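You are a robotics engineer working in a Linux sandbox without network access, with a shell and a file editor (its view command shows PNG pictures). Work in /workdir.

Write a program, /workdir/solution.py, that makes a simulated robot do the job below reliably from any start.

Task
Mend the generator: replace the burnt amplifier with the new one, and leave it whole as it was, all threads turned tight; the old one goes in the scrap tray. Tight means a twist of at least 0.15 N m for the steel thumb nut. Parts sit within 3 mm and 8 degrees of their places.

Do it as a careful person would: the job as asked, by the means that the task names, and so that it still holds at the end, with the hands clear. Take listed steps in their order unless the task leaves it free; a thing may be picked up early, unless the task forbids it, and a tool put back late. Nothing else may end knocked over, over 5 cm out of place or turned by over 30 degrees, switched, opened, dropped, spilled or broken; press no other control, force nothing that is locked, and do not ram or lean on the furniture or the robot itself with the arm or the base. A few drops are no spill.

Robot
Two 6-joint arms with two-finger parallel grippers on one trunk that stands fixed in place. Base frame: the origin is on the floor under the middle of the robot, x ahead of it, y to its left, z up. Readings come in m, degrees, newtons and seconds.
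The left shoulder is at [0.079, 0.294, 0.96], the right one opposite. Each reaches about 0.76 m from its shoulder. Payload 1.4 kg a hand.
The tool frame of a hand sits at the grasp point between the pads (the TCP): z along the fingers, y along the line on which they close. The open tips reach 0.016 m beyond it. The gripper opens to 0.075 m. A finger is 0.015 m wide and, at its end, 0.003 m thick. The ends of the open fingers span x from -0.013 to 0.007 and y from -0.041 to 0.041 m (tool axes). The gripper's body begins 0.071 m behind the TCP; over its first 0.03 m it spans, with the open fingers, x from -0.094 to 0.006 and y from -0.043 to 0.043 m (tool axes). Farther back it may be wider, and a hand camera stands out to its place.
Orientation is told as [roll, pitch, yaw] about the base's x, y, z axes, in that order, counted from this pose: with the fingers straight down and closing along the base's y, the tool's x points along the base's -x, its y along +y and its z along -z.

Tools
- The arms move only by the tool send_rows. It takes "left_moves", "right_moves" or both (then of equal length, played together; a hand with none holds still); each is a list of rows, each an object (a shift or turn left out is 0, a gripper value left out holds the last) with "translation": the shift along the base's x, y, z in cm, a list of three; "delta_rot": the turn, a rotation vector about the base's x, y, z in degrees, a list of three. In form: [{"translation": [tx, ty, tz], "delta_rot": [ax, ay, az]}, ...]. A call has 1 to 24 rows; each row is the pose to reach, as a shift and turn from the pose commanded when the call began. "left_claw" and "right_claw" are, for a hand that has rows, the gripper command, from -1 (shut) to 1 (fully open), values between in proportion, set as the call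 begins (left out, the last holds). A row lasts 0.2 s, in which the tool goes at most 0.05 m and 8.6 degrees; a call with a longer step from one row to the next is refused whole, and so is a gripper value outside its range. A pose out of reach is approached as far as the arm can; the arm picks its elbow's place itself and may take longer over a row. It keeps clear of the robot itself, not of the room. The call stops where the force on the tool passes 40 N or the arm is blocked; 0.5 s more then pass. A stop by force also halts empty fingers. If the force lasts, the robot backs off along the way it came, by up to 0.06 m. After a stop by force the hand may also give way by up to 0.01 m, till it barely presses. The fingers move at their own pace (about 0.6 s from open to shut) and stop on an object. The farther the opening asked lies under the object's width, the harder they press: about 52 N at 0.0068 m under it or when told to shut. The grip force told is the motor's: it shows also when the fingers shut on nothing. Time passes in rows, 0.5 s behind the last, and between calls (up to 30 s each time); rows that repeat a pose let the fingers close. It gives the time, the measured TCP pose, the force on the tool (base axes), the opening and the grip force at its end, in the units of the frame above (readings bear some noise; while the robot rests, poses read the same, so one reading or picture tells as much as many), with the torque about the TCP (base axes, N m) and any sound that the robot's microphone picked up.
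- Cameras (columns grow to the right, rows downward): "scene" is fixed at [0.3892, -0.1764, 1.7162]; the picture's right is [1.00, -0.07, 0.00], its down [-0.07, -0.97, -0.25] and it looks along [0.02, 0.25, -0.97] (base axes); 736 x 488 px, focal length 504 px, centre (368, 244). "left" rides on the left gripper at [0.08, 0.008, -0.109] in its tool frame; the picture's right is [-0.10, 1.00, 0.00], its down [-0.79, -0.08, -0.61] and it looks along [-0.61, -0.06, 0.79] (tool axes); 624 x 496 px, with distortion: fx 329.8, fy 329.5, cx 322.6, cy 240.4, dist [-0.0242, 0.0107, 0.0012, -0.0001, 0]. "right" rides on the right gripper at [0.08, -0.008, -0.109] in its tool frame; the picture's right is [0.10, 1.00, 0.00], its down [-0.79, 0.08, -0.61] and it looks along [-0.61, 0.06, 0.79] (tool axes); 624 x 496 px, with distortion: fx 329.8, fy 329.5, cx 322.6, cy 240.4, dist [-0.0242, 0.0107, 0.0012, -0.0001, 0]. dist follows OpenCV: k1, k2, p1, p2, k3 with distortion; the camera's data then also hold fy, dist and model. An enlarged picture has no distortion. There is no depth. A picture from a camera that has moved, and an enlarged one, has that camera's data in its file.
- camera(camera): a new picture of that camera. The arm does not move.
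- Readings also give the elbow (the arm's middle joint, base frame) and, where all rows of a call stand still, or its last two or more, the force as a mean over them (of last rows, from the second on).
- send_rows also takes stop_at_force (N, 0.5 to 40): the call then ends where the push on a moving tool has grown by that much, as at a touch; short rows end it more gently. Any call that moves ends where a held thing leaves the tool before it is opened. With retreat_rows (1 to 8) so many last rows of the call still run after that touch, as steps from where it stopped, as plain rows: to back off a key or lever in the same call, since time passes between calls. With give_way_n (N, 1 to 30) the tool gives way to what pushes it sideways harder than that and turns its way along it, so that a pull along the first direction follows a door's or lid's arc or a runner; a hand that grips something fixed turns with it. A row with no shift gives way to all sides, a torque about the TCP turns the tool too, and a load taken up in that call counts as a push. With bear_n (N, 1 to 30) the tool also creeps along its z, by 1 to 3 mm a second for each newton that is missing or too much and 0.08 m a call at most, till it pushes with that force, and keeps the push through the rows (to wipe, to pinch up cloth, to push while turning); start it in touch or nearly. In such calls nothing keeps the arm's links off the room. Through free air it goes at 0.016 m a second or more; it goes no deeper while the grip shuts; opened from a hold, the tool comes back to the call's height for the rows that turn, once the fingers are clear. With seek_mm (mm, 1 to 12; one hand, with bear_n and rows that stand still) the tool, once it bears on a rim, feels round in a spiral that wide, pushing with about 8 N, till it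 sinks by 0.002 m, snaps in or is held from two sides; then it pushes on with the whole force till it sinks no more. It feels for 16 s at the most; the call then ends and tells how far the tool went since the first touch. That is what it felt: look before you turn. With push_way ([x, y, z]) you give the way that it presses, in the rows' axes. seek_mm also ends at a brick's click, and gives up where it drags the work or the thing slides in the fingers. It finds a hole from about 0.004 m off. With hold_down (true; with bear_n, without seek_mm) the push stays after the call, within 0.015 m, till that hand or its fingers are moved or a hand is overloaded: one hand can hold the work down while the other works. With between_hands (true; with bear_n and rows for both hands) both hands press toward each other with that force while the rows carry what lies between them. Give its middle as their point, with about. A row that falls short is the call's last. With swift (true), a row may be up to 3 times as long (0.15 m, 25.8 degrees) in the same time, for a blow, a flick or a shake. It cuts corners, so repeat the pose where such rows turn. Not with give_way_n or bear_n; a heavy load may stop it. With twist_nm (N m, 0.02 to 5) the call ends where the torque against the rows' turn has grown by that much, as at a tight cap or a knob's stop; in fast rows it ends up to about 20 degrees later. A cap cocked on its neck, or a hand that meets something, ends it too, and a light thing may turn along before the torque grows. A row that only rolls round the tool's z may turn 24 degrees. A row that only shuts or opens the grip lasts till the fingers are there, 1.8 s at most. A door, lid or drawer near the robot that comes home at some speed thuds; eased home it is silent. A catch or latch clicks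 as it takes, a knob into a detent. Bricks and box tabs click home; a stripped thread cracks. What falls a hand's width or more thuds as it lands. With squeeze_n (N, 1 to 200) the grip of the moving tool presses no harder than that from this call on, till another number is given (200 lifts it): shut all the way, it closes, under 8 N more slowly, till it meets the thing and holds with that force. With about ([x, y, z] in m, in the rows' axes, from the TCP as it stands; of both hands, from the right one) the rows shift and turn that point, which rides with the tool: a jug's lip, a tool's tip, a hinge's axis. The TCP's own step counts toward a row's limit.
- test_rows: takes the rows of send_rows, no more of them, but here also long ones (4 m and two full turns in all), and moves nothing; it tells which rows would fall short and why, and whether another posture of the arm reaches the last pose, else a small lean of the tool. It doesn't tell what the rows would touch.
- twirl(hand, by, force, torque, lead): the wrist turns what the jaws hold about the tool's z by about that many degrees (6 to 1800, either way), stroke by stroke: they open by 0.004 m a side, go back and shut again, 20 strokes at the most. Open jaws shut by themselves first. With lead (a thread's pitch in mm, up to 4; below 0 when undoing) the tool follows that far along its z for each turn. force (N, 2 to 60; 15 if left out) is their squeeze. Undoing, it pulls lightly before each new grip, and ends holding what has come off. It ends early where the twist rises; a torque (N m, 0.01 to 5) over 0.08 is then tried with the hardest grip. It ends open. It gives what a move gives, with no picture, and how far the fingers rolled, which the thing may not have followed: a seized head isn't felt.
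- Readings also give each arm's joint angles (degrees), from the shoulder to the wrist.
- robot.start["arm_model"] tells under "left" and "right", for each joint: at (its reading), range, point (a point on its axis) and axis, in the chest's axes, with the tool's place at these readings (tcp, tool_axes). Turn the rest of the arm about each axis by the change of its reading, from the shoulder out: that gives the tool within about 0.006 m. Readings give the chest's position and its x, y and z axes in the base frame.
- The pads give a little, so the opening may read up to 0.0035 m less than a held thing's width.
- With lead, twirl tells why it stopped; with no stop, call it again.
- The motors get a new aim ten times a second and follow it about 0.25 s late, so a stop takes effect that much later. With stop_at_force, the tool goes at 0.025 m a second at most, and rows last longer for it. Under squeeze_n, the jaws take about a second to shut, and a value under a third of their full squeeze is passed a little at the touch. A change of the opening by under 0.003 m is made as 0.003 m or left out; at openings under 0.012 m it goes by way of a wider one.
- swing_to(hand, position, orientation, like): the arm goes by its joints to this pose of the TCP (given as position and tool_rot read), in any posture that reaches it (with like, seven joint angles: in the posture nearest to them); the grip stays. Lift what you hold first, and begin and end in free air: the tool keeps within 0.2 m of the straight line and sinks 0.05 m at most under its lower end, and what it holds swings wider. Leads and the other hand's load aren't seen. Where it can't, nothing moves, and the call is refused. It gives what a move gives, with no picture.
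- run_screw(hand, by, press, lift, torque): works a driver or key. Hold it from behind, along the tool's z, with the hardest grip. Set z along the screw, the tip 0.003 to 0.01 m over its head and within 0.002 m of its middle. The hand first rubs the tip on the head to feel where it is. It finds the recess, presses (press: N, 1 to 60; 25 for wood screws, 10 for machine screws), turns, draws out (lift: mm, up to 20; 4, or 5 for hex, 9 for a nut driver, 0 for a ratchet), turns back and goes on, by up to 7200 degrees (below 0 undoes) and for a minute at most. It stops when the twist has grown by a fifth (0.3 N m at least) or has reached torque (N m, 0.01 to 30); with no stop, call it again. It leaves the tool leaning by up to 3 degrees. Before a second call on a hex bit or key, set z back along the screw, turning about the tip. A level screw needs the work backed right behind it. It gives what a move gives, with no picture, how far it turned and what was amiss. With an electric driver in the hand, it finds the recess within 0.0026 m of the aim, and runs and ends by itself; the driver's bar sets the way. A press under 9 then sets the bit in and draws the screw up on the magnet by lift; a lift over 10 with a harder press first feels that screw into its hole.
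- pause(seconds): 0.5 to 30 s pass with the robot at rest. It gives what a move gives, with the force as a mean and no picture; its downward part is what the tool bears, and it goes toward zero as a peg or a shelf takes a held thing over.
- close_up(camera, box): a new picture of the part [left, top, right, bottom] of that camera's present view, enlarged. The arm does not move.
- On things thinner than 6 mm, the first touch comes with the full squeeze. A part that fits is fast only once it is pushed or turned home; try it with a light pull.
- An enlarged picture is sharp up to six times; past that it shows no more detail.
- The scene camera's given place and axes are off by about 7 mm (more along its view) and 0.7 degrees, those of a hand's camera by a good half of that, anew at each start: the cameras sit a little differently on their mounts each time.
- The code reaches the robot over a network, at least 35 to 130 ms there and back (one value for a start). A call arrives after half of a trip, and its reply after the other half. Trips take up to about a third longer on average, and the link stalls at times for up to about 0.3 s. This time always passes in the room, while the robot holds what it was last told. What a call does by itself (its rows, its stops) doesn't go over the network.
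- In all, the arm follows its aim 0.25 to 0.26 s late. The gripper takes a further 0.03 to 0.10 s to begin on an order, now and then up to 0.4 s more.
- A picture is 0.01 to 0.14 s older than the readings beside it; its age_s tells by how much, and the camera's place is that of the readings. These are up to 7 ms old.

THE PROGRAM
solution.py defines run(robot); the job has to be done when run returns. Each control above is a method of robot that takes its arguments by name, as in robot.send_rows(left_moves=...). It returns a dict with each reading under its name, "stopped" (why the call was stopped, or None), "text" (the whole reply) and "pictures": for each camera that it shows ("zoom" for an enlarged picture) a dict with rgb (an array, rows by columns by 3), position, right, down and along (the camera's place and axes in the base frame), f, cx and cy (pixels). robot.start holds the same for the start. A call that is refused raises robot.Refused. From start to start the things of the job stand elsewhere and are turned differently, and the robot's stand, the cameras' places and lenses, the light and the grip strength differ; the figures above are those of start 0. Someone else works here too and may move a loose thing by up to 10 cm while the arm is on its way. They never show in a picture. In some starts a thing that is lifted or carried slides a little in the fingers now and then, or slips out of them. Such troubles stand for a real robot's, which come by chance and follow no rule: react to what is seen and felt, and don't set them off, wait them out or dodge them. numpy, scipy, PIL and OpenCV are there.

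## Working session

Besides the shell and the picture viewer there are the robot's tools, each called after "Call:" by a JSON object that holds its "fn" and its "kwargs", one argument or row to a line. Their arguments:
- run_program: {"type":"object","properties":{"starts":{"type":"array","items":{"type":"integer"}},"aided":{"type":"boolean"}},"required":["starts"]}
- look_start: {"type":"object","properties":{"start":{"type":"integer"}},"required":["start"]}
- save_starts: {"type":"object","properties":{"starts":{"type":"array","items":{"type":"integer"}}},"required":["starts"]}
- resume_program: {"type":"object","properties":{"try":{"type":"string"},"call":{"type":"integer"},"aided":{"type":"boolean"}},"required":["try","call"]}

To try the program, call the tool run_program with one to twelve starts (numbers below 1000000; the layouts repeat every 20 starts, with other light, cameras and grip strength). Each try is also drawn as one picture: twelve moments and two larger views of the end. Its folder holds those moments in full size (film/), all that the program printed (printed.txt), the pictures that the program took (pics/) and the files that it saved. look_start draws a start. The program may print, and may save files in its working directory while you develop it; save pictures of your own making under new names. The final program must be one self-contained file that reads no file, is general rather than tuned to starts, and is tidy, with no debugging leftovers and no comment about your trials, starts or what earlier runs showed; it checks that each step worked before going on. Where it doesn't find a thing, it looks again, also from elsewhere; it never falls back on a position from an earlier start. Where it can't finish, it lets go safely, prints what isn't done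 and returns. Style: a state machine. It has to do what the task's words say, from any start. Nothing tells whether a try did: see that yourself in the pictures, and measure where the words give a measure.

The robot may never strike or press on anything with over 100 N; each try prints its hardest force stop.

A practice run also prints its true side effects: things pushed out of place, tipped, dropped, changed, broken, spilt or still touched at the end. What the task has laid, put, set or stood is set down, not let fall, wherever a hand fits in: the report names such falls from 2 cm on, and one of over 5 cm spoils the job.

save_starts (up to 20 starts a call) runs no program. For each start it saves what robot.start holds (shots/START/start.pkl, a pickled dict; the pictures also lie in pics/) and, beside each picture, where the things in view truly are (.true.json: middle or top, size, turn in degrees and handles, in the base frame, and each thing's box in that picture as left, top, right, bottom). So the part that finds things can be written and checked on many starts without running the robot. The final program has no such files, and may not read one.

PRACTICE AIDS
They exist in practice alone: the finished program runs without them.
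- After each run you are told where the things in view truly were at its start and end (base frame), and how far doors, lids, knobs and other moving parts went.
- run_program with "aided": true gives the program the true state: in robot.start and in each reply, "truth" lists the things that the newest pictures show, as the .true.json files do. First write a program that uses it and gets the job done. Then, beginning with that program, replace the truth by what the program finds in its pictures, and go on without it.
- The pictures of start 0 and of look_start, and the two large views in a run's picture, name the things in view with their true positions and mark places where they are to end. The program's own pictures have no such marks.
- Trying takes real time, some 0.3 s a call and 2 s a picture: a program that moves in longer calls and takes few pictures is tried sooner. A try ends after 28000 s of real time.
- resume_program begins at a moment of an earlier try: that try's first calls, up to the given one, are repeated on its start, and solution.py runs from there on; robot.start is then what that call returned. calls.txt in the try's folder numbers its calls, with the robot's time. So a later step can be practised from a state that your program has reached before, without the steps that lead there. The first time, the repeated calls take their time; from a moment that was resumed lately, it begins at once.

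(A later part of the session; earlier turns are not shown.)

```bash
cd /workdir && cat src/f_plan.py src/h_job.py
```

```text
# ---------------------------------------------------------------------------------- planning

def grasps(kind):
    """Poses of the hand, in a thing's frame, in which it holds the thing; and for each of them
    those from which it can shut on it, which may also lean a little sideways."""
    yaw, pitch = np.array(list(product(kind.yaws, range(-42, 43, 7))), float).T
    roll = np.array((0, -7, 7, -14, 14) if len(kind.yaws) <= 4 else (0,), float)
    lift = lambda angle, half: np.outer(half * abs(np.sin(np.radians(angle))), UP)
    tips = hand_down(kind.hold - TIP * UP + lift(pitch, 6), yaw) @ frame(axes=turn(np.outer(pitch, (0, 1, 0))))
    slanting = frame(lift(roll, kind.width / 2)) @ tips[:, None] @ frame(axes=turn(np.outer(roll, (1, 0, 0))))
    return tips @ frame(-TIP * UP), slanting @ frame(-TIP * UP)


def tips_over(kind, holds):
    """Whether, from each hold, a hand that swings through the vertical turns a toppled thing towards standing."""
    return (holds[..., 0, 2] < -0.5) | (lean_of(holds) > 30) & (kind.tilt == 180)


class Planner:
    """Chooses arms, grasps and places by their cost; what cannot be done costs NEVER."""

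    NEVER = 1000.0
    RELAY = 45.0                # of laying a thing down on its way and taking it anew
    CROSSBAR = 135.0            # the robot's own beam overhangs the bench up to this x
    WRIST = box_corners((110, 90, 130)) + (-60, 0, -240)        # in the tool frame

    def __init__(self, bench):
        self.bench = bench
        self.failed = []        # poses of the hand in which it did not get hold of a thing

    def obstacles(self, target, seated):
        """Pose, size and corner radius of what stands in the way of a hand at the target."""
        bench = self.bench
        things = [part for part in bench.generator.parts if part.fitted] + ([] if seated else bench.standing())
        return [(bench.pose_of(thing) @ frame(place), size, radius) for thing in things
                if thing is not target and (thing, target) != (bench.cover, bench.generator)
                for place, size, radius in thing.make.solids]

    def cost(self, arm, poses, target, seated=False):
        """Of taking the open hand down to each of the poses."""
        shape, poses = poses.shape[:-2], poses.reshape(-1, 4, 4)
        costs = np.full(len(poses), self.NEVER)
        near = np.flatnonzero(length(poses[:, :2, 3] - arm.foot, axis=1) < 520 + 5 * lean_of(poses))
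        if len(near):
            room, wrist = arm.reach(poses[near])
            near, room, wrist = near[room > 1], room[room > 1], wrist[room > 1]
            costs[near] = (lean_of(poses[near]) + 0.04 * abs(wrist) + np.maximum(8 - room, 0)
                           + self.crowding(poses[near], target, seated))
        return np.minimum(costs, self.NEVER).reshape(shape)

    def crowding(self, poses, target, seated):
        bench = self.bench
        hand = np.unique(hand_points(target.kind.opening).round(), axis=0)
        points = carry(poses, hand)
        over_floor = points[..., 2] - bench.lookup(bench.relief(), points) + 7 - 0.08 * length(hand, axis=1)
        clearance = np.minimum(points[..., 0] - self.CROSSBAR, over_floor).min(-1)
        for pose, size, radius in self.obstacles(target, seated):
            local = carry(invert(pose), points)
            beside = length(np.maximum(abs(local[..., :2]) - np.array(size[:2]) / 2 + radius, 0), axis=-1) - radius
            clearance = np.minimum(clearance, np.maximum(beside, local[..., 2] - size[2]).min(-1))
        low_over_unknown = ((points[..., 2] < 9) & ~bench.lookup(bench.bare, points)).any(-1)
        hand_out, wrist_out = (bench.lookup(bench.beyond_mat(), each).max(-1)
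                               for each in (points, carry(poses, self.WRIST)))
        astray = np.maximum(hand_out - 30, 0) / 5 + np.maximum(wrist_out - 50, 0) * (lean_of(poses) > 15)
        costs = 4 * np.maximum(7 - clearance, 0) + 12 * low_over_unknown + astray
        return np.where(clearance < 1, self.NEVER, costs)

    def setting(self, arm, thing, holds, goals, seated):
        """Cost of setting a thing at each of the goals (poses, penalties) with each hold."""
        costs = np.full((len(holds), len(goals[0])), self.NEVER)
        usable = lean_of(holds) < (6 if seated else 90)
        costs[usable] = self.cost(arm, goals[0] @ holds[usable, None], thing, seated) + goals[1]
        return costs

    def taking(self, thing, arms, onward=None):
        """The best arm and grasp for a thing; onward: for each arm, what each hold costs later."""
        holds, approaches = grasps(thing.kind)
        usable = lean_of(approaches) < (1 if thing.fitted else 90)
        costs = np.full((len(arms), *usable.shape), self.NEVER)
        poses = self.bench.pose_of(thing) @ approaches[usable]
        in_vain = sum((length(miss[:, :2], axis=1) < 20) & (length(miss[:, 3:], axis=1) < 50)
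                      for miss in (gap(poses, pose) for pose in self.failed))
        for cost, arm in zip(costs, arms):
            cost[usable] = self.cost(arm, poses, thing, thing.fitted) + 50 * in_vain
            cost += 8 * (arm is not self.bench.working)
            if onward is not None:
                cost += onward[arm][:, None]
        if costs.min() >= self.NEVER:
            raise Trouble(f"no hand can get at the {thing.name}")
        index, hold, slant = np.unravel_index(costs.argmin(), costs.shape)
        return arms[index], holds[hold], approaches[hold, slant]

    def elbow_room(self, thing, poses, keep_free=()):
        """How much bare mat a thing would have all round it at each of the poses."""
        bench = self.bench
        free = bench.bare.copy()
        for pose, size in [*keep_free, *((other.pose, other.kind.size) for other in bench.standing(but=thing))]:
            free &= ~bench.footprint(pose, size)
        points = (grid(5, 0.1) * thing.kind.size).reshape(-1, 3)
        return bench.lookup(bench.depth_in(free), carry(poses, points)).min(-1)

    def free_spots(self, thing, margin, yaws, keep_free=()):
        """Poses on the bare mat where a thing has that margin all round."""
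        bench = self.bench
        every = np.s_[::2, ::2] if thing.kind.size[0] > 100 else np.s_[::4, ::4]
        places = bench.cells[every][bench.bare[every]]
        spots = level(places[:, None], yaw_of(bench.generator.pose) + np.array(yaws)).reshape(-1, 4, 4)
        return spots[self.elbow_room(thing, spots, keep_free) > margin]

    def parking(self, arm, thing, grasp, onward=()):
        """Where to lay a thing that the arm holds in that grasp: close by, with room round it, and well
        inside the mat if it can roll. onward: ways to take it up again, each an arm, a hold and its later cost."""
        bench, keep_free = self.bench, [(thing.pose, thing.kind.size)] * bool(thing.kind.tilt)
        if thing is not bench.cover and bench.cover.fitted:
            with suppress(Trouble):
                keep_free.append((self.parking(arm, bench.cover, hand_down(COVER.hold)), np.add(COVER.size, 24)))
        least, ample = (5, 18) if thing is bench.cover else (9, 28)
        spots = self.free_spots(thing, least, range(0, 360, 30), keep_free)
        costs = self.cost(arm, spots @ grasp, thing)
        spots, costs = spots[costs < self.NEVER], costs[costs < self.NEVER]
        if not len(spots):
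            raise Trouble(f"there is no room for the {thing.name}")
        costs += sum(length(spots[:, :2, 3] - pose[:2, 3], axis=1) for pose in (bench.generator.pose, arm.pose)) / 20
        costs += 2 * np.maximum(ample - self.elbow_room(thing, spots, keep_free), 0)
        if not thing.make.period:
            costs += np.maximum(100 - bench.lookup(bench.depth_in(bench.beyond_mat() == 0), spots[:, :3, 3]), 0) / 4
        if onward:
            costs += np.min([self.cost(taker, spots @ hold, thing) + later for taker, hold, later in onward], 0)
        return spots[costs.argmin()]

    def tipping(self, arm, thing):
        """Where and how to lay a toppled thing: nearly a quarter turn nearer to standing if it is held
        so, and such that it can be taken for the next one."""
        kind, hold = thing.kind, invert(thing.grip)
        axis = np.cross(hold[:3, 2], -UP)
        for lean in (42, 35) if tips_over(kind, hold) else ():
            tipped = resting(frame(axes=turn(axis / length(axis) * (lean_of(hold) + lean))), kind.size)
            with suppress(Trouble):
                return self.parking(arm, thing, tipped @ hold, [(arm, hold, 0)] * (kind.tilt == 180)) @ tipped
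        holds = grasps(kind)[0]
        holds = holds[tips_over(kind, holds) & (lean_of(holds) > 40)][:4]
        return self.parking(arm, thing, hold, [(arm, each, 0) for each in holds])

    def seats(self, thing):
        """The poses in which a part is at home; a knob is best put back as it was turned."""
        yaws = np.arange(0, 360, thing.kind.period or 30)
        turned = np.minimum(yaws, 360 - yaws) if thing.kind is KNOB else 0 * yaws
        return self.bench.seat_of(thing) @ level((0, 0, 0), yaws), np.minimum(turned, 30)

    def tray_places(self):
        """Poses for the burnt amplifier on the floor of the tray, and what speaks against each."""
        offsets = [(0, 0), (-12, 0), (12, 0), (0, -9), (0, 9)]
        x, y, yaw, tilt = np.array([(*offset, yaw, tilt) for offset, yaw, tilt
                                    in product(offsets, range(0, 360, 30), (0, -11, 11, -22, 22))], float).T
        tipped = resting(frame(axes=turn(np.outer(tilt, (0, 1, 0)))), BURNT_AMPLIFIER.size)
        places = level(np.column_stack([x, y, 0 * x + TRAY_FLOOR]), yaw) @ tipped
        return on_mat(self.bench.tray.pose) @ places, abs(tilt) / 2 + np.hypot(x, y) / 2

    def stroke_range(self, arm, place):
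        """The widest sweep of the hand's yaw about a point."""
        yaws = arm.bearing(place) + np.arange(-130, 131, 2.0)
        barred = np.flatnonzero(np.r_[True, arm.reach(hand_down(place, yaws))[0] < 1, True])
        widest = np.diff(barred).argmax()
        if barred[widest + 1] - barred[widest] < 30:
            raise Trouble("a nut is out of reach")
        return yaws[barred[widest]], yaws[barred[widest + 1] - 2]

    def workplace(self, arm):
        """The nearest pose of the generator at which the arm can turn both nuts freely."""
        generator = self.bench.generator
        spots = np.concatenate([[generator.pose], self.free_spots(generator, 6, [0])])
        away = length(spots[:, :2, 3] - generator.pose[:2, 3], axis=1)
        ways = moved(generator.pose, np.multiply.outer((.25, .5, .75), gap(spots, generator.pose)))
        passable = (away == 0) | (away < 180) & (self.elbow_room(generator, ways).min(0) > 0)
        spots, away = spots[passable], away[passable]
        places = carry(spots, np.add(NUT_SEATS, NUT.hold))[:, :, None]
        room = arm.reach(hand_down(places, arm.bearing(places) + (-70, 0, 70)))[0].min((1, 2))
        if room[0] > 8:
            return generator.pose
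        return spots[np.argmin(away + 20 * np.maximum(16 - room, 0))]


# --------------------------------------------------------------------------------------- job

class State(Enum):
    SURVEY = "find the things"
    DRAW_NEAR = "bring the generator within reach"
    PULL_KNOBS = "pull off the knobs"
    UNDO_NUTS = "undo the nuts"
    LIFT_COVER = "lift off the cover"
    SCRAP_AMPLIFIER = "lay the burnt amplifier in the scrap tray"
    FIT_AMPLIFIER = "plug in the new amplifier"
    FIT_COVER = "put the cover on"
    TIGHTEN_NUTS = "turn the nuts on tight"
    FIT_KNOBS = "push the knobs on"
    PUT_BACK = "put the generator back in its place"
    DONE = "done"


class Job:
    """The state machine. The method of each state does what is left of its step and gives the next state."""

    ATTEMPTS = 8

    def __init__(self, robot):
        self.robot = robot
        self.bench = Bench(robot)
        self.hands = Hands(self.bench)
        self.state = State.SURVEY
        self.failures = Counter()
        self.finished = set()           # nuts and knobs that are back for good

    def run(self):
        while self.state is not State.DONE and self.failures[self.state] < self.ATTEMPTS:
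            try:
                self.recover()
                self.state = getattr(self, self.state.name.lower())()
            except (Trouble, self.robot.Refused) as trouble:
                print(f"Trouble in '{self.state.value}': {trouble}.")
                self.failures[self.state] += 1
        self.withdraw()

    def recover(self):
        """Empties the hands and clears up what fell, so that every state begins alike."""
        for arm in self.bench.arms:
            if arm.held is not None:
                self.hands.free(arm)
        for thing in self.bench.things:
            if thing.fallen:
                self.hands.rescue(thing)

    def withdraw(self):
        """Lets go, takes the arms away and tells what is left undone."""
        for arm, _ in product(self.bench.arms, range(3)):
            with suppress(Trouble, self.robot.Refused):
                if arm.held is not None:
                    self.hands.free(arm)
                self.bench.rest(arm)
        left = [state.value for state in list(State)[list(State).index(self.state):-1]]
        print(f"Not done: {'; '.join(left)}." if left else "The generator is mended.")

    def survey(self):
        bench = self.bench
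        if bench.generator.pose is None:
            bench.find(bench.generator)
        bench.generator.pose = on_mat(bench.generator.pose)
        arm = bench.nearest_arm(bench.generator.pose)
        for each in sorted(bench.arms, key=lambda each: each is arm):
            bench.calibrate(each)
        bench.employ(arm)
        for pose in bench.lookouts(arm)[4::-1]:
            with suppress(Trouble):
                arm.travel(pose)
            picture = bench.view(arm)
            for thing in (bench.tray, bench.new):
                if thing.pose is None:
                    bench.detect(partial(bench.view, arm), picture, thing, level(bench.MIDDLE), 400, 2)
            bench.chart(picture.without(map(bench.box_of, bench.standing())))
        for thing in (bench.tray, bench.new):
            if thing.pose is None:
                bench.find(thing)
        return State.DRAW_NEAR

    def draw_near(self):
        generator = self.bench.generator
        goal = self.hands.planner.workplace(self.bench.nearest_arm(generator.pose))
        if goal is not generator.pose:
            self.hands.shift_generator(goal)
        return State.PULL_KNOBS

    def pull_knobs(self):
        for knob in self.bench.knobs:
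            if knob.fitted:
                self.hands.park(self.hands.take(knob))
        return State.UNDO_NUTS

    def undo_nuts(self):
        for nut in self.bench.nuts:
            if nut.fitted:
                self.hands.park(self.hands.unscrew(nut))
        return State.LIFT_COVER

    def lift_cover(self):
        hands, cover = self.hands, self.bench.cover
        if cover.fitted:
            arm, hold, _ = hands.planner.taking(cover, self.bench.arms)
            self.bench.employ(arm)
            hands.clear_place(arm, cover, hold)         # once it is held, the cover hides its place
            hands.park(hands.take(cover))
        return State.SCRAP_AMPLIFIER

    def scrap_amplifier(self):
        if not self.scrapped():
            self.hands.lay(*self.hands.fetch(self.bench.burnt, self.hands.planner.tray_places(), seated=False))
            if not self.scrapped():
                raise Trouble("the burnt amplifier is not in the scrap tray")
        return State.FIT_AMPLIFIER

    def scrapped(self):
        """Looks at the tray, and tells whether the burnt amplifier lies in it."""
        bench, burnt, tray = self.bench, self.bench.burnt, self.bench.tray
        arm = bench.nearest_arm(tray.pose)
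        bench.employ(arm)
        bench.inspect(arm, tray)
        if burnt.fitted:
            return False
        bench.detect(partial(bench.view, arm), bench.view(arm), burnt, raised(on_mat(tray.pose), TRAY_FLOOR), 30)
        return bench.in_tray(burnt)

    def fit_amplifier(self):
        self.hands.fit_part(self.bench.new)
        return State.FIT_COVER

    def fit_cover(self):
        self.hands.fit_part(self.bench.cover)
        return State.TIGHTEN_NUTS

    def tighten_nuts(self):
        for nut in self.bench.nuts:
            if not nut.fitted:
                self.hands.fit_part(nut)
            if nut not in self.finished:
                self.hands.screw_down(nut)
                self.finished.add(nut)
        return State.FIT_KNOBS

    def fit_knobs(self):
        for knob in self.bench.knobs:
            if knob not in self.finished:
                self.hands.fit_part(knob)
                self.finished.add(knob)
        return State.PUT_BACK

    def put_back(self):
        if self.bench.generator.home is not None:
            self.hands.shift_generator(self.bench.generator.home)
        return State.DONE


def run(robot):
    Job(robot).run()
```

```bash
cd /workdir && grep -n "TUG\|LAYFAIL" runs/055_*/log.txt | cut -c1-330; for r in runs/055_*; do echo $r; cat $r/printed.txt | tail -8 | cut -c1-160; done
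```

```text
runs/055_start123/log.txt:28:#61    124s   TUG pitch knob [ 4.3 -2.6 16.7] [ 2.7 -0.1 -2.7]
runs/055_start123/log.txt:37:#77    155s   TUG volume knob [ 7.4 -2.2 19.3] [ 4.1 -2.  -0.4]
runs/055_start123/log.txt:74:#225   510s   TUG burnt amplifier [-0.3  0.3  2.4] [-1.2  0.1 -7.8]
runs/055_start135/log.txt:25:#47     91s   TUG pitch knob [ 0.4 -2.7 13.6] [-0.7  0.1 -1.5]
runs/055_start135/log.txt:34:#62    120s   TUG volume knob [ 2.2 -0.2 15.7] [ 0.5 -0.1 -2.3]
runs/055_start135/log.txt:68:#208   475s   TUG burnt amplifier [-1.   0.3  2.5] [-1.3  1.7 -8.6]
runs/055_start136/log.txt:25:#51    103s   TUG pitch knob [-0.9 -1.6 11.1] [ 0.3  0.4 -2.5]
runs/055_start136/log.txt:34:#66    130s   TUG volume knob [ 2.6 -1.7 18.3] [-0.1  0.5 -1.3]
runs/055_start136/log.txt:73:#217   502s   TUG burnt amplifier [11.9  9.4 26.8] [ 6.2  9.1 -1.2]
runs/055_start137/log.txt:20:#34     63s   TUG pitch knob [-0.7  0.3  8.3] [ 1.6 -0.9 -2.4]
runs/055_start137/log.txt:29:#50     95s   TUG volume knob [ 2.2  1.  12.4] [-1.1  0.  -1.9]
runs/055_start137/log.txt:65:#197   460s   TUG burnt amplifier [ 6.4 18.3 27.9] [ 4.7  8.3 -0.8]
runs/055_start138/log.txt:20:#34     61s   TUG pitch knob [ 1.4 -3.7 15.7] [-0.6 -0.2 -1.1]
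runs/055_start138/log.txt:29:#49     88s   TUG volume knob [ 4.7 -1.7 19.8] [ 0.5  0.6 -2.3]
runs/055_start138/log.txt:64:#201   448s   TUG burnt amplifier [ 3.7 -1.5 16.7] [ 1.3 -0.1 -0.9]
runs/055_start139/log.txt:25:#48     98s   TUG pitch knob [-1.3  0.2 13.2] [ 0.5  0.4 -0.8]
runs/055_start139/log.txt:34:#64    128s   TUG volume knob [ 0.9  0.4 15. ] [ 0.4 -0.5 -2.1]
runs/055_start139/log.txt:68:#211   490s   TUG burnt amplifier [-0.3  0.8  1.1] [ 0.  -0.3 -8. ]
runs/055_start140/log.txt:25:#47     96s   TUG pitch knob [-1.8  0.6 10.7] [-0.6 -0.5 -2.4]
runs/055_start140/log.txt:34:#63    127s   TUG volume knob [-2.8  2.7 17.1] [ 0.2  0.4 -2.2]
runs/055_start140/log.txt:70:#219   507s   TUG burnt amplifier [-0.5  0.1  2.1] [-0.9  0.1 -7.7]
runs/055_start141/log.txt:20:#34     62s   TUG pitch knob [-4.2  0.4 12.9] [ 0.3  0.8 -1.6]
runs/055_start141/log.txt:29:#49     91s   TUG volume knob [-2.6  3.1 18. ] [ 1.8  0.4 -0.7]
runs/055_start141/log.txt:64:#193   436s   TUG burnt amplifier [-0.7  0.5  1.2] [ 2.5 -2.  -9. ]
runs/055_start141/log.txt:68:#199   450s LAYFAIL hand[142.9  73.7  47.7] y136 l11 F[-0.8  1.4  5.2] Mz0.01 op22.9 [ -2.2   2.9 -21.4   1.3   0.7   0.1] g: 0.07|right_grip_force: 0.0|right_joint angles: [-49.0, -11.8, 0.0, 121.7, 64.8, 90.0, 1.5]|right_elbow: [0.038, -0.2739, 1.218]|left joints allow a turn about the tool's z of:
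runs/055_start142/log.txt:21:#35     61s   TUG pitch knob [-1.7 -1.2 10.7] [-1.1  0.  -1.6]
runs/055_start142/log.txt:30:#50     88s   TUG volume knob [ 1.2 -0.6 15. ] [ 0.1 -0.3 -2. ]
runs/055_start142/log.txt:70:#208   459s   TUG burnt amplifier [-0.8  0.9  1.5] [-0.6  0.3 -7.9]
runs/055_start143/log.txt:25:#47     94s   TUG pitch knob [ 1.  -1.4 12.6] [-0.2  0.8 -3.1]
runs/055_start143/log.txt:34:#63    125s   TUG volume knob [ 4.1 -1.1 14. ] [ 1.   0.3 -2.1]
runs/055_start143/log.txt:70:#225   522s   TUG burnt amplifier [-0.4  0.8  4.6] [-3.6  0.9 -7.6]
runs/055_start144/log.txt:25:#50    102s   TUG pitch knob [-1.5  0.4 13.7] [ 3.1 -0.4 -1.7]
runs/055_start144/log.txt:34:#65    130s   TUG volume knob [ 2.1  1.  16.7] [ 0.6 -0.3 -1.6]
runs/055_start144/log.txt:73:#224   523s   TUG burnt amplifier [-0.6  0.8  1.8] [-0.4  0.9 -8.7]
runs/055_start145/log.txt:25:#50    100s   TUG pitch knob [ 0.9 -2.2 14.6] [ 1.5 -0.7 -1.9]
runs/055_start145/log.txt:34:#65    128s   TUG volume knob [ 3.3 -1.5 17.4] [ 1.1 -1.  -2.1]
runs/055_start145/log.txt:72:#214   478s   TUG burnt amplifier [10.8  9.1 20.2] [-0.6  0.9 -2. ]
runs/055_start123
The generator is mended.
runs/055_start135
The generator is mended.
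runs/055_start136
The generator is mended.
runs/055_start137
Trouble in 'turn the nuts on tight': the right nut has been moved.
The generator is mended.
runs/055_start138
The generator is mended.
runs/055_start139
The generator is mended.
runs/055_start140
The generator is mended.
runs/055_start141
Trouble in 'lay the burnt amplifier in the scrap tray': something is in the way of the burnt amplifier.
The generator is mended.
runs/055_start142
Trouble in 'put the cover on': the left arm stopped: stopped in row 5 (left hand): the held thing left the tool; the commanded pose is now the measured one.
The generator is mended.
runs/055_start143
Trouble in 'turn the nuts on tight': the left nut has been moved.
The generator is mended.
runs/055_start144
The generator is mended.
runs/055_start145
Trouble in 'turn the nuts on tight': the right nut cannot be held as needed.
Trouble in 'turn the nuts on tight': the right nut cannot be held as needed.
The generator is mended.
```

```bash
cd /workdir && grep -n "right nut" runs/055_start145/log.txt | cut -c1-200 | head -80; echo; sed -n 60,80p runs/055_start141/log.txt | cut -c1-220
```

```text
44:#126   273s ===== unscrew right nut
45:#126   273s unscrew right nut
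143:#381   800s ===== fit_part right nut
144:#381   800s fit_part right nut
145:#381   800s  insert right nut
146:#381   800s   take right nut .
148:#381   800s    inspect L right nut
149:#384   803s     measure: right nut True m=1.00 s=1.00 G[107.8  80.7   1.3  -0.1  -0.2 120. ] d[-1.3  0.7  1.3]
151:#387   810s    measure: right nut True m=0.98 s=1.00 G[106.5  80.7   1.3   0.1  -0.1 120. ] d[-1.   0.9  0. ]
152:#390   816s    measure: right nut True m=0.95 s=1.00 G[106.   80.9   1.5   0.2  -0.1 120. ] d[-0.2  0.5  0.1]
156:#399   835s   take right nut .
158:#399   835s    inspect L right nut
159:#402   839s     measure: right nut True m=1.00 s=1.00 G[107.   79.5   1.4   0.3  -0.1 -90.2] d[-1.5  0.6  1.4]
161:#404   845s    measure: right nut True m=0.97 s=1.00 G[105.7  79.8   2.9   0.1   0.  -90.2] d[-0.7  1.1  1.4]
162:#406   848s    measure: right nut True m=0.98 s=1.00 G[105.3  79.2   2.5   0.1  -0.  -90.2] d[-0.8 -0.1 -0.4]
166:#414   863s   take right nut .
168:#414   863s    inspect L right nut
169:#417   867s     measure: right nut True m=1.00 s=1.00 G[107.4  80.3   1.4   0.3  -0.1 -90.2] d[-1.4  0.6  1.4]
171:#419   873s    measure: right nut True m=0.97 s=1.00 G[105.9  80.    2.4   0.1   0.  -90.2] d[-1.3  0.9  1. ]
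172:#421   877s    measure: right nut True m=1.00 s=1.00 G[105.4  79.3   2.6   0.1  -0.  -90.2] d[-0.8 -0.2  0.2]
176:#429   891s PRINT Trouble in 'turn the nuts on tight': the right nut cannot be held as needed.
178:#429   891s fit_part right nut
179:#429   891s  insert right nut
180:#429   891s   take right nut .
182:#429   891s    inspect L right nut
183:#432   895s     measure: right nut True m=1.00 s=1.00 G[108.4  82.8   1.3   0.2  -0.1 -90. ] d[-1.1 -0.2  1.3]
185:#435   902s    measure: right nut True m=0.98 s=1.00 G[106.7  84.    1.7   0.1   0.1 -90. ] d[-0.4  2.1  0.4]
186:#439   910s    measure: right nut True m=0.97 s=1.00 G[106.1  84.4   2.    0.2   0.2 -90. ] d[-0.2  0.7  0.3]
190:#447   924s   take right nut .
192:#447   924s    inspect L right nut
193:#450   928s     measure: right nut True m=1.00 s=1.00 G[106.3  80.8   1.6   0.3  -0.1 -89.9] d[-1.2  0.3  1.6]
195:#453   935s    measure: right nut True m=0.97 s=1.00 G[105.7  78.5   1.8   0.1   0.  -89.9] d[-2.  -1.2  0.3]
196:#455   938s    measure: right nut True m=0.97 s=1.00 G[105.5  76.9   2.6   0.1   0.1 -89.9] d[-1.2 -1.   0.7]
200:#466   959s   take right nut .
202:#466   959s    inspect L right nut
203:#469   964s     measure: right nut True m=1.00 s=1.00 G[107.   81.7   1.6   0.3  -0.1 -90.1] d[-1.2  0.4  1.6]
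205:#471   969s    measure: right nut True m=0.98 s=1.00 G[105.9  81.2   2.2   0.1   0.  -90.1] d[-1.2  0.4  0.7]
210:#478   985s    measure: right nut True m=0.97 s=1.00 G[105.5  81.6   2.8   0.1   0.  -90.1] d[0.1 0.6 0.5]
214:#488  1005s PRINT Trouble in 'turn the nuts on tight': the right nut cannot be held as needed.
216:#488  1005s fit_part right nut
217:#488  1005s  insert right nut
218:#488  1005s   take right nut .
220:#488  1005s    inspect L right nut
221:#491  1009s     measure: right nut True m=1.00 s=1.00 G[106.2  80.5   1.3   0.3  -0.1 -89.7] d[-1.4  0.6  1.3]
223:#494  1016s    measure: right nut True m=0.95 s=1.00 G[104.5  81.9   2.   -0.   -0.  -89.7] d[-0.2  2.2  0.8]
224:#497  1022s    measure: right nut True m=0.94 s=1.00 G[104.9  80.9   2.   -0.    0.  -89.7] d[-0.4 -0.9 -0. ]
231:#528  1067s  offset_of: right nut [-0.1 -0.  -0.2  0.2 -0.1  0. ] m=1.00 s=1.00 true 
232:#528  1067s ===== screw_down right nut
233:#528  1067s screw_down right nut
243:#585  1202s  offset_of: right nut [-0.1  0.  -0.4  0.2 -0.1 -0. ] m=0.98 s=1.00 true 

#187   420s  taking: left yaw-0 lean0
#187   420s  taking: left yaw-0 lean0
#192   435s  shut_on: hand[ 0.3 15.7 40.8] y0 l0 F[ 0.  -0.3  0.4] Mz-0.03 op23.3 part[ 0.3 -0.3 -0.1] tilt[-0.2  0. ] y0.2
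#192   435s  pull_out L
#193   436s   TUG burnt amplifier [-0.7  0.5  1.2] [ 2.5 -2.  -9. ]
#194   438s   !! heard: pop
#195   440s lay L G[149  70   8]y136l11
#198   446s  regard: True m=0.84 s=0.90 grip[ 0.9  0.  28.1] tilt[-0.3 -0.3] moved[-0.  -0.8  0.2 -0.3  0.3  0. ]
#199   450s LAYFAIL hand[142.9  73.7  47.7] y136 l11 F[-0.8  1.4  5.2] Mz0.01 op22.9 [ -2.2   2.9 -21.4   1.3   0.7   0.1] g: 0.07|right_grip_force: 0.0|right_joint angles: [-49.0, -11.8, 0.0, 121.7, 64.8, 90.0, 1.5]|rig
#199   450s PRINT Trouble in 'lay the burnt amplifier in the scrap tray': something is in the way of the burnt amplifier.
#199   450s ===== SCRAP_AMPLIFIER
#202   457s lay L G[ 47 -91   0]y0l0
#204   459s  regard: True m=0.80 s=1.00 grip[ 3.3  0.2 25.6] tilt[-2.2 -0.2] moved[-1.6  1.8  2.5  1.2  1.4 -0.2]
#207   466s free burnt amplifier fallen False fitted False G[ 48 -91   0]y0l0
#207   466s inspect L scrap tray
#210   468s  measure: scrap tray True m=1.00 s=1.00 G[166.6  73.8   0.9  -0.2  -0.3  75. ] d[-3.7 -7.5  0.9]
#212   468s measure: burnt amplifier False m=0.09 s=1.00 G[190.3  42.1   2.2   0.    0.4 -15. ] d[ 2.2 -2.8 -1.8]
#213   468s measure: burnt amplifier False m=0.14 s=1.00 G[211.6  95.2   3.9   0.1  -0.1  75.1] d[ 5.9 -5.6 -0.1]
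#214   468s measure: burnt amplifier False m=0.10 s=1.00 G[146.3  53.3   4.    0.    0.  -15. ] d[-0.9  1.6  0. ]
#215   468s measure: burnt amplifier False m=0.29 s=1.00 G[152.8 109.1   6.4   0.2  -0.3  75.1] d[-1.1  8.   2.4]
#216   468s measure: burnt amplifier False m=0.11 s=1.00 G[131.1  56.1   6.6  -0.   -0.  164.8] d[-1.  -0.9  2.6]
```

```bash
cd /workdir && cat src/d_arm.py
```

```text
# --------------------------------------------------------------------------------------- arm

class Arm:
    """One soft arm, with a model of where its hand truly is that its camera keeps up to date."""

    JOINTS = [0, 1, 3, 4, 5, 6]
    FRICTION = np.array([.3, .9, -.75, .55, .45, .5])       # the lag at which each joint sticks
    STIFFNESS = np.radians([80, 80, 80, 10, 10, 10])        # N m for a degree
    # Offsets of the joints, of the arm's foot and of the tool: first doubt, and drift per look.
    DOUBT = np.array([1, 1, 1, 3, 2, 2, 25, 25, 12, .6, .6, 3, 2, 1, 3, .3, .3, .3])
    DRIFT = np.array([.03] * 6 + [.3, .3, .1, .01, .01, .03] + [0] * 6)
    WRIST = [(-44, 0, -110), (-44, 0, -200)]                # in the tool frame
    BODY = 255.0                # the wrist stays beyond this x, clear of the robot's body
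    NEAREST = 190.0             # that the grasp point comes to the arm's foot

    def __init__(self, robot, side):
        self.robot, self.side = robot, side
        start, model = robot.start, robot.start["arm_model"][side]
        chest = frame(1000 * np.array(start["chest position"]) - MAT_LEVEL * UP, square_axes(start["chest axes"]))
        self.pivots = carry(chest, 1000 * np.array(model["point"])[self.JOINTS])
        axes = np.array(model["axis"])[self.JOINTS] @ chest[:3, :3].T
        self.axes = axes / length(axes, axis=1, keepdims=True)
        self.zero = np.array(model["at"])[self.JOINTS]
        self.tool = chest @ frame(1000 * np.array(model["tcp"]), square_axes(model["tool_axes"]))
        self.limits = np.array(model["range"])[self.JOINTS].T
        self.foot = self.pivots[0, :2]
        self.take_reading(start)
        self.command = self.read                    # as the robot counts it
        self.sag = np.zeros(6)                      # of the reading from the command
        self.mount = invert(self.read) @ Picture(start["pictures"][side]).pose
        self.mount_checked = False
        self.offsets = np.zeros(18)
        self.covariance = np.diag(self.DOUBT ** 2)
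        self.remainder = np.eye(4)                  # what the offsets left of the last look
        self.looks = 0
        self.held = None
        self.whole_view = None
        self.heard = set()
        self.refused = []                           # goals that the arm turned out not to reach

    def take_reading(self, reply):
        value = lambda name: np.array(reply[f"{self.side}_{name}"], float)
        axes = Rotation.from_euler("xyz", value("tool_rot"), degrees=True).as_matrix() @ FINGERS_DOWN
        self.read = frame(1000 * value("position") - MAT_LEVEL * UP, axes)
        self.joints = value("joint angles")[self.JOINTS]
        self.opening = 1000 * float(value("opening"))
        self.force, self.torque = value("contact_force"), value("moment")

    # ---- kinematics, for any number of postures at once

    def chain(self, joints):
        """The tool's pose, and its change (shift, turn) for a degree of each joint."""
        link, pivots, axes = np.eye(4), [], []
        for k, (pivot, axis) in enumerate(zip(self.pivots, self.axes)):
            spin = turn((joints[..., k, None] - self.zero[k]) * axis)
            link = link @ frame(pivot - spin @ pivot, spin)
            pivots.append(link[..., :3, :3] @ pivot + link[..., :3, 3])
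            axes.append(link[..., :3, :3] @ axis)
        tool, pivots, axes = link @ self.tool, np.stack(pivots, -2), np.stack(axes, -2)
        return tool, np.concatenate([np.radians(np.cross(axes, tool[..., None, :3, 3] - pivots)), axes], -1)

    def posture(self, poses):
        """Joint angles for poses, and how far each is from the end of the arm's range."""
        bearing = self.bearing(poses[..., :3, 3])
        roll = (yaw_of(poses) - bearing + 180) % 360 - 180
        joints = np.stack(np.broadcast_arrays(bearing * self.axes[0, 2], 45.0, 85.0, 45.0, 90.0,
                                              roll * np.sign(self.axes[5, 2])), -1)
        weight = np.array([1, 1, 1, 3, 3, 3])
        for _ in range(14):
            tool, slopes = self.chain(joints)
            slopes, miss = slopes * weight, gap(poses, tool) * weight
            step = np.linalg.solve(slopes @ np.swapaxes(slopes, -1, -2) + 0.01 * np.eye(6),
                                   slopes @ miss[..., None])[..., 0]
            joints = joints + step * 25 / np.maximum(abs(step).max(-1, keepdims=True), 25)
            joints[..., 2] = np.maximum(joints[..., 2], 10)
        room = np.minimum(joints - self.limits[0], self.limits[1] - joints) - (0, 0, 22, 0, 0, 5)
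        return joints, np.where(length(miss, axis=-1) < 1, room.min(-1), -90)

    def truly(self, read, joints, offsets):
        slopes = self.chain(joints + offsets[..., :6] / 2)[1]
        bent = moved(read, (offsets[..., None, :6] @ slopes)[..., 0, :])
        return nudge(offsets[..., 6:12]) @ bent @ nudge(offsets[..., 12:])

    @property
    def pose(self):
        """Where the hand truly is."""
        return self.remainder @ self.truly(self.read, self.joints, self.offsets)

    def reading_at(self, poses, rounds=3):
        """What the arm reads when the hand truly is at the poses."""
        read = poses
        for _ in range(rounds):
            joints = self.posture(read)[0]
            read = read @ invert(self.remainder @ self.truly(read, joints, self.offsets)) @ poses
        return read

    def reach(self, poses):
        """Degrees to spare in the joints, at the poses and over them; and the turn of the wrist."""
        read = self.reading_at(np.array([poses, aloft(poses)]), 1)
        joints, room = self.posture(read)
        barred = length(poses[..., :2, 3] - self.foot, axis=-1) < self.NEAREST
        barred |= carry(read[0], self.WRIST)[..., 0].min(-1) < self.BODY
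        for miss in (gap(read[0], goal) for goal in self.refused):
            barred |= (length(miss[..., :2], axis=-1) < 25) & (length(miss[..., 3:], axis=-1) < 20)
        return np.where(barred, -90, room.min(0)), joints[0, ..., 5]

    def bearing(self, places):
        out = places[..., :2] - self.foot
        return np.degrees(np.arctan2(out[..., 1], out[..., 0]))

    def learn(self, seen):
        """Takes in a pose of the hand that its camera measured (an iterated Kalman step)."""
        covariance, before = self.covariance + np.diag(self.DRIFT ** 2), self.offsets
        noise = np.diag(np.square([.8, .8, .8, .25, .25, .25]))
        trials = np.vstack([np.zeros(18), 1e-3 * np.eye(18)])
        for _ in range(3):
            misses = gap(self.truly(self.read, self.joints, self.offsets + trials), seen)
            slopes = (misses[1:] - misses[0]).T / 1e-3
            gain = covariance @ slopes.T @ invert(slopes @ covariance @ slopes.T + noise)
            self.offsets = before + gain @ (slopes @ (self.offsets - before) - misses[0])
        self.covariance = covariance - gain @ slopes @ covariance
        self.remainder = seen @ invert(self.truly(self.read, self.joints, self.offsets))
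        self.looks += 1

    # ---- camera

    def picture(self, around=None):
        """A picture from the hand's camera; with points of the world, an enlarged one of these."""
        if around is None:
            picture = self.whole_view = Picture(self.robot.camera(camera=self.side)["pictures"][self.side])
        else:
            self.whole_view.pose = self.pose @ self.mount
            box = self.whole_view.box_round(around, 12)
            picture = Picture(self.robot.close_up(camera=self.side, box=box)["pictures"]["zoom"])
        if not self.mount_checked:
            picture.pose = self.mount
            fingers = fit(picture, lambda eye: finger_outline(self.opening), np.eye(4), 9, [10] * 3 + [.25] * 3)
            if not fingers.good:
                raise Trouble(f"the {self.side} camera does not show the fingers clearly")
            self.mount, self.mount_checked = invert(fingers.pose) @ self.mount, True
        picture.pose = self.pose @ self.mount
        for solid in hand_solids(self.opening):
            picture.hide(carry(self.pose, solid))
        return picture

    # ---- motion

    def send(self, commands, opening=None, **options):
        """Plays commands. Tells whether a stop on twist ended them; any other stop is trouble."""
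        pace = 3 if options.get("swift") else 1
        commands = self.relieved(np.array(commands))
        commands = [row for start, end in zip([self.command, *commands], commands)
                    for row in self.straight(start, end, 48 * pace, 8.4 * pace)]
        for first in range(0, len(commands), 24):
            part = np.array(commands[first:first + 24])
            rows = [{"translation": list(row[:3] / 10), "delta_rot": list(row[3:])}
                    for row in gap(part, self.command)]
            call = {f"{self.side}_moves": rows, **options}
            if opening is not None and first == 0:
                call[f"{self.side}_claw"] = float(np.clip(opening / 37.5 - 1, -1, 1))
            reply = self.robot.send_rows(**call)
            self.take_reading(reply)
            self.heard.update(re.findall(r"\w+", " ".join(re.findall(r"heard:(.*)", reply["text"]))))
            short = re.search(r"out of reach.*?row (\d+)", reply["text"])
            if short and not reply["stopped"]:
                self.command = [self.command, *part][int(short[1]) - 1]
                self.refused.append(commands[-1])
                raise Trouble(f"the {self.side} arm does not reach that far")
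            self.command = self.read if reply["stopped"] else part[-1]
            if reply["stopped"] and "twist_nm" in options and self.holding:
                return True
            if reply["stopped"]:
                raise Trouble(f"the {self.side} arm stopped: {reply['stopped']}")
        return False

    def relieved(self, commands):
        """The commands, leant outwards where the wrist could not bend far enough for them."""
        leans = np.arange(0, 30, 0.5)
        for k in np.flatnonzero(self.posture(commands)[1] < 0):
            axis = turn(self.bearing(commands[k, :3, 3]) * UP) @ (0, -1, 0)
            trials = moved(commands[k], np.outer(leans, (0, 0, 0, *axis)))
            commands[k] = trials[(self.posture(trials)[1] > 0).argmax()]
        return commands

    def aim(self, poses, force=0.0):
        """Commands under which the hand rests at the poses, bearing down with that force."""
        read = self.reading_at(poses)
        slopes = self.chain(self.posture(read)[0])[1]
        lag = -np.asarray(force)[..., None] * np.degrees(slopes[..., 2]) / 1000 / self.STIFFNESS
        return moved(read, self.sag + (lag[..., None, :] @ slopes)[..., 0, :])

    def straight(self, start, end, step, angle=8.0):
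        change = gap(end, start)
        count = int(max(length(change[:3]) / step, length(change[3:]) / angle)) + 1
        return list(moved(start, np.outer(np.arange(1, count + 1) / count, change)))

    def shaken(self, commands, amounts):
        """Commands with a to and fro in each joint that frees it from its friction."""
        swing = self.FRICTION @ self.chain(self.posture(commands[-1])[0])[1]
        return list(moved(np.array(commands), np.outer(amounts, swing)))

    def ending(self, command, calm):
        amounts = (0, 2, -1.8, 1.6, -1.4, 1.2, -1, .7, 0) if calm else (0,)
        return self.shaken([command] * len(amounts), amounts)

    def go(self, pose, step=25.0, force=0.0):
        """Straight to a pose."""
        rows = self.straight(self.command, self.aim(pose, force), step)
        self.send(rows + rows[-1:])

    def travel(self, pose, calm=False, opening=None):
        """Up to a safe height, across by the joints, and straight down to a pose."""
        rows, goal = [self.command], self.aim(pose)
        if self.pose[2, 3] < TRAVEL_HEIGHT - 5:
            rows += self.straight(self.command, self.aim(aloft(self.pose)), 25)
        ends = np.array([rows[-1], self.aim(aloft(pose))])
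        path = self.chain(np.linspace(*self.posture(ends)[0], 201))[0]
        path = moved(path, np.linspace(*gap(ends, path[[0, -1]]), 201))
        path[:, 2, 3] = np.maximum(path[:, 2, 3], ends[:, 2, 3].min())
        steps, pace = gap(path[1:], path[:-1]), 36 if self.held is None else 20
        effort = np.cumsum(np.maximum(length(steps[:, :3], axis=1) / pace, length(steps[:, 3:], axis=1) / 7.4))
        rows += list(path[1:][np.searchsorted(effort, np.linspace(0, effort[-1], int(effort[-1]) + 2)[1:])])
        rows += [rows[-1]] + self.straight(rows[-1], goal, 25)
        self.send(rows[1:] + self.ending(goal, calm), opening)

    def ease(self, pose, step=3.0, force=None):
        """Slowly and exactly to a pose close by; gives the miss.

        With a force the hand is meant to bear on something there. In free air the miss corrects
        later aims.
        """
        rows = self.straight(self.command, self.aim(pose, force or 0), step, 3)
        fading = [-1.6, 1.45, -1.3, 1.15, -1, .85, -.6, 0]
        amounts = [1.6 * (-1) ** k for k in range(len(rows))][::-1] + fading
        self.send(self.shaken(rows + rows[-1:] * len(fading), amounts))
        if force is None:
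            self.sag += np.clip(gap(self.command, self.read) - self.sag, -8, 8) * (.5, .5, .4, .4, .4, .4)
        return pose[:3, 3] - self.pose[:3, 3]

    def settle(self, pose, within=1.2):
        for _ in range(3):
            if length(self.ease(pose) * (1, 1, .6)) < within:
                break

    def shoulder_stroke(self):
        """Shift and turn of the hand for each degree by which the shoulder alone lowers it."""
        slope = self.chain(self.joints)[1][1]
        return -np.sign(slope[2]) * slope

    def grip(self, opening, squeeze=200):
        self.send([self.command], opening, squeeze_n=squeeze)

    @property
    def holding(self):
        return self.held is not None and self.held.kind.fills(self.opening)

    def rolling(self, pose, by, step, rise=0.0):
        """Poses that turn the hand about the vertical through its grasp point."""
        shares = np.linspace(0, 1, int(np.ceil(abs(by) / step)) + 1)[1:]
        return moved(pose, np.outer(shares, (0, 0, rise, 0, 0, by)))
```

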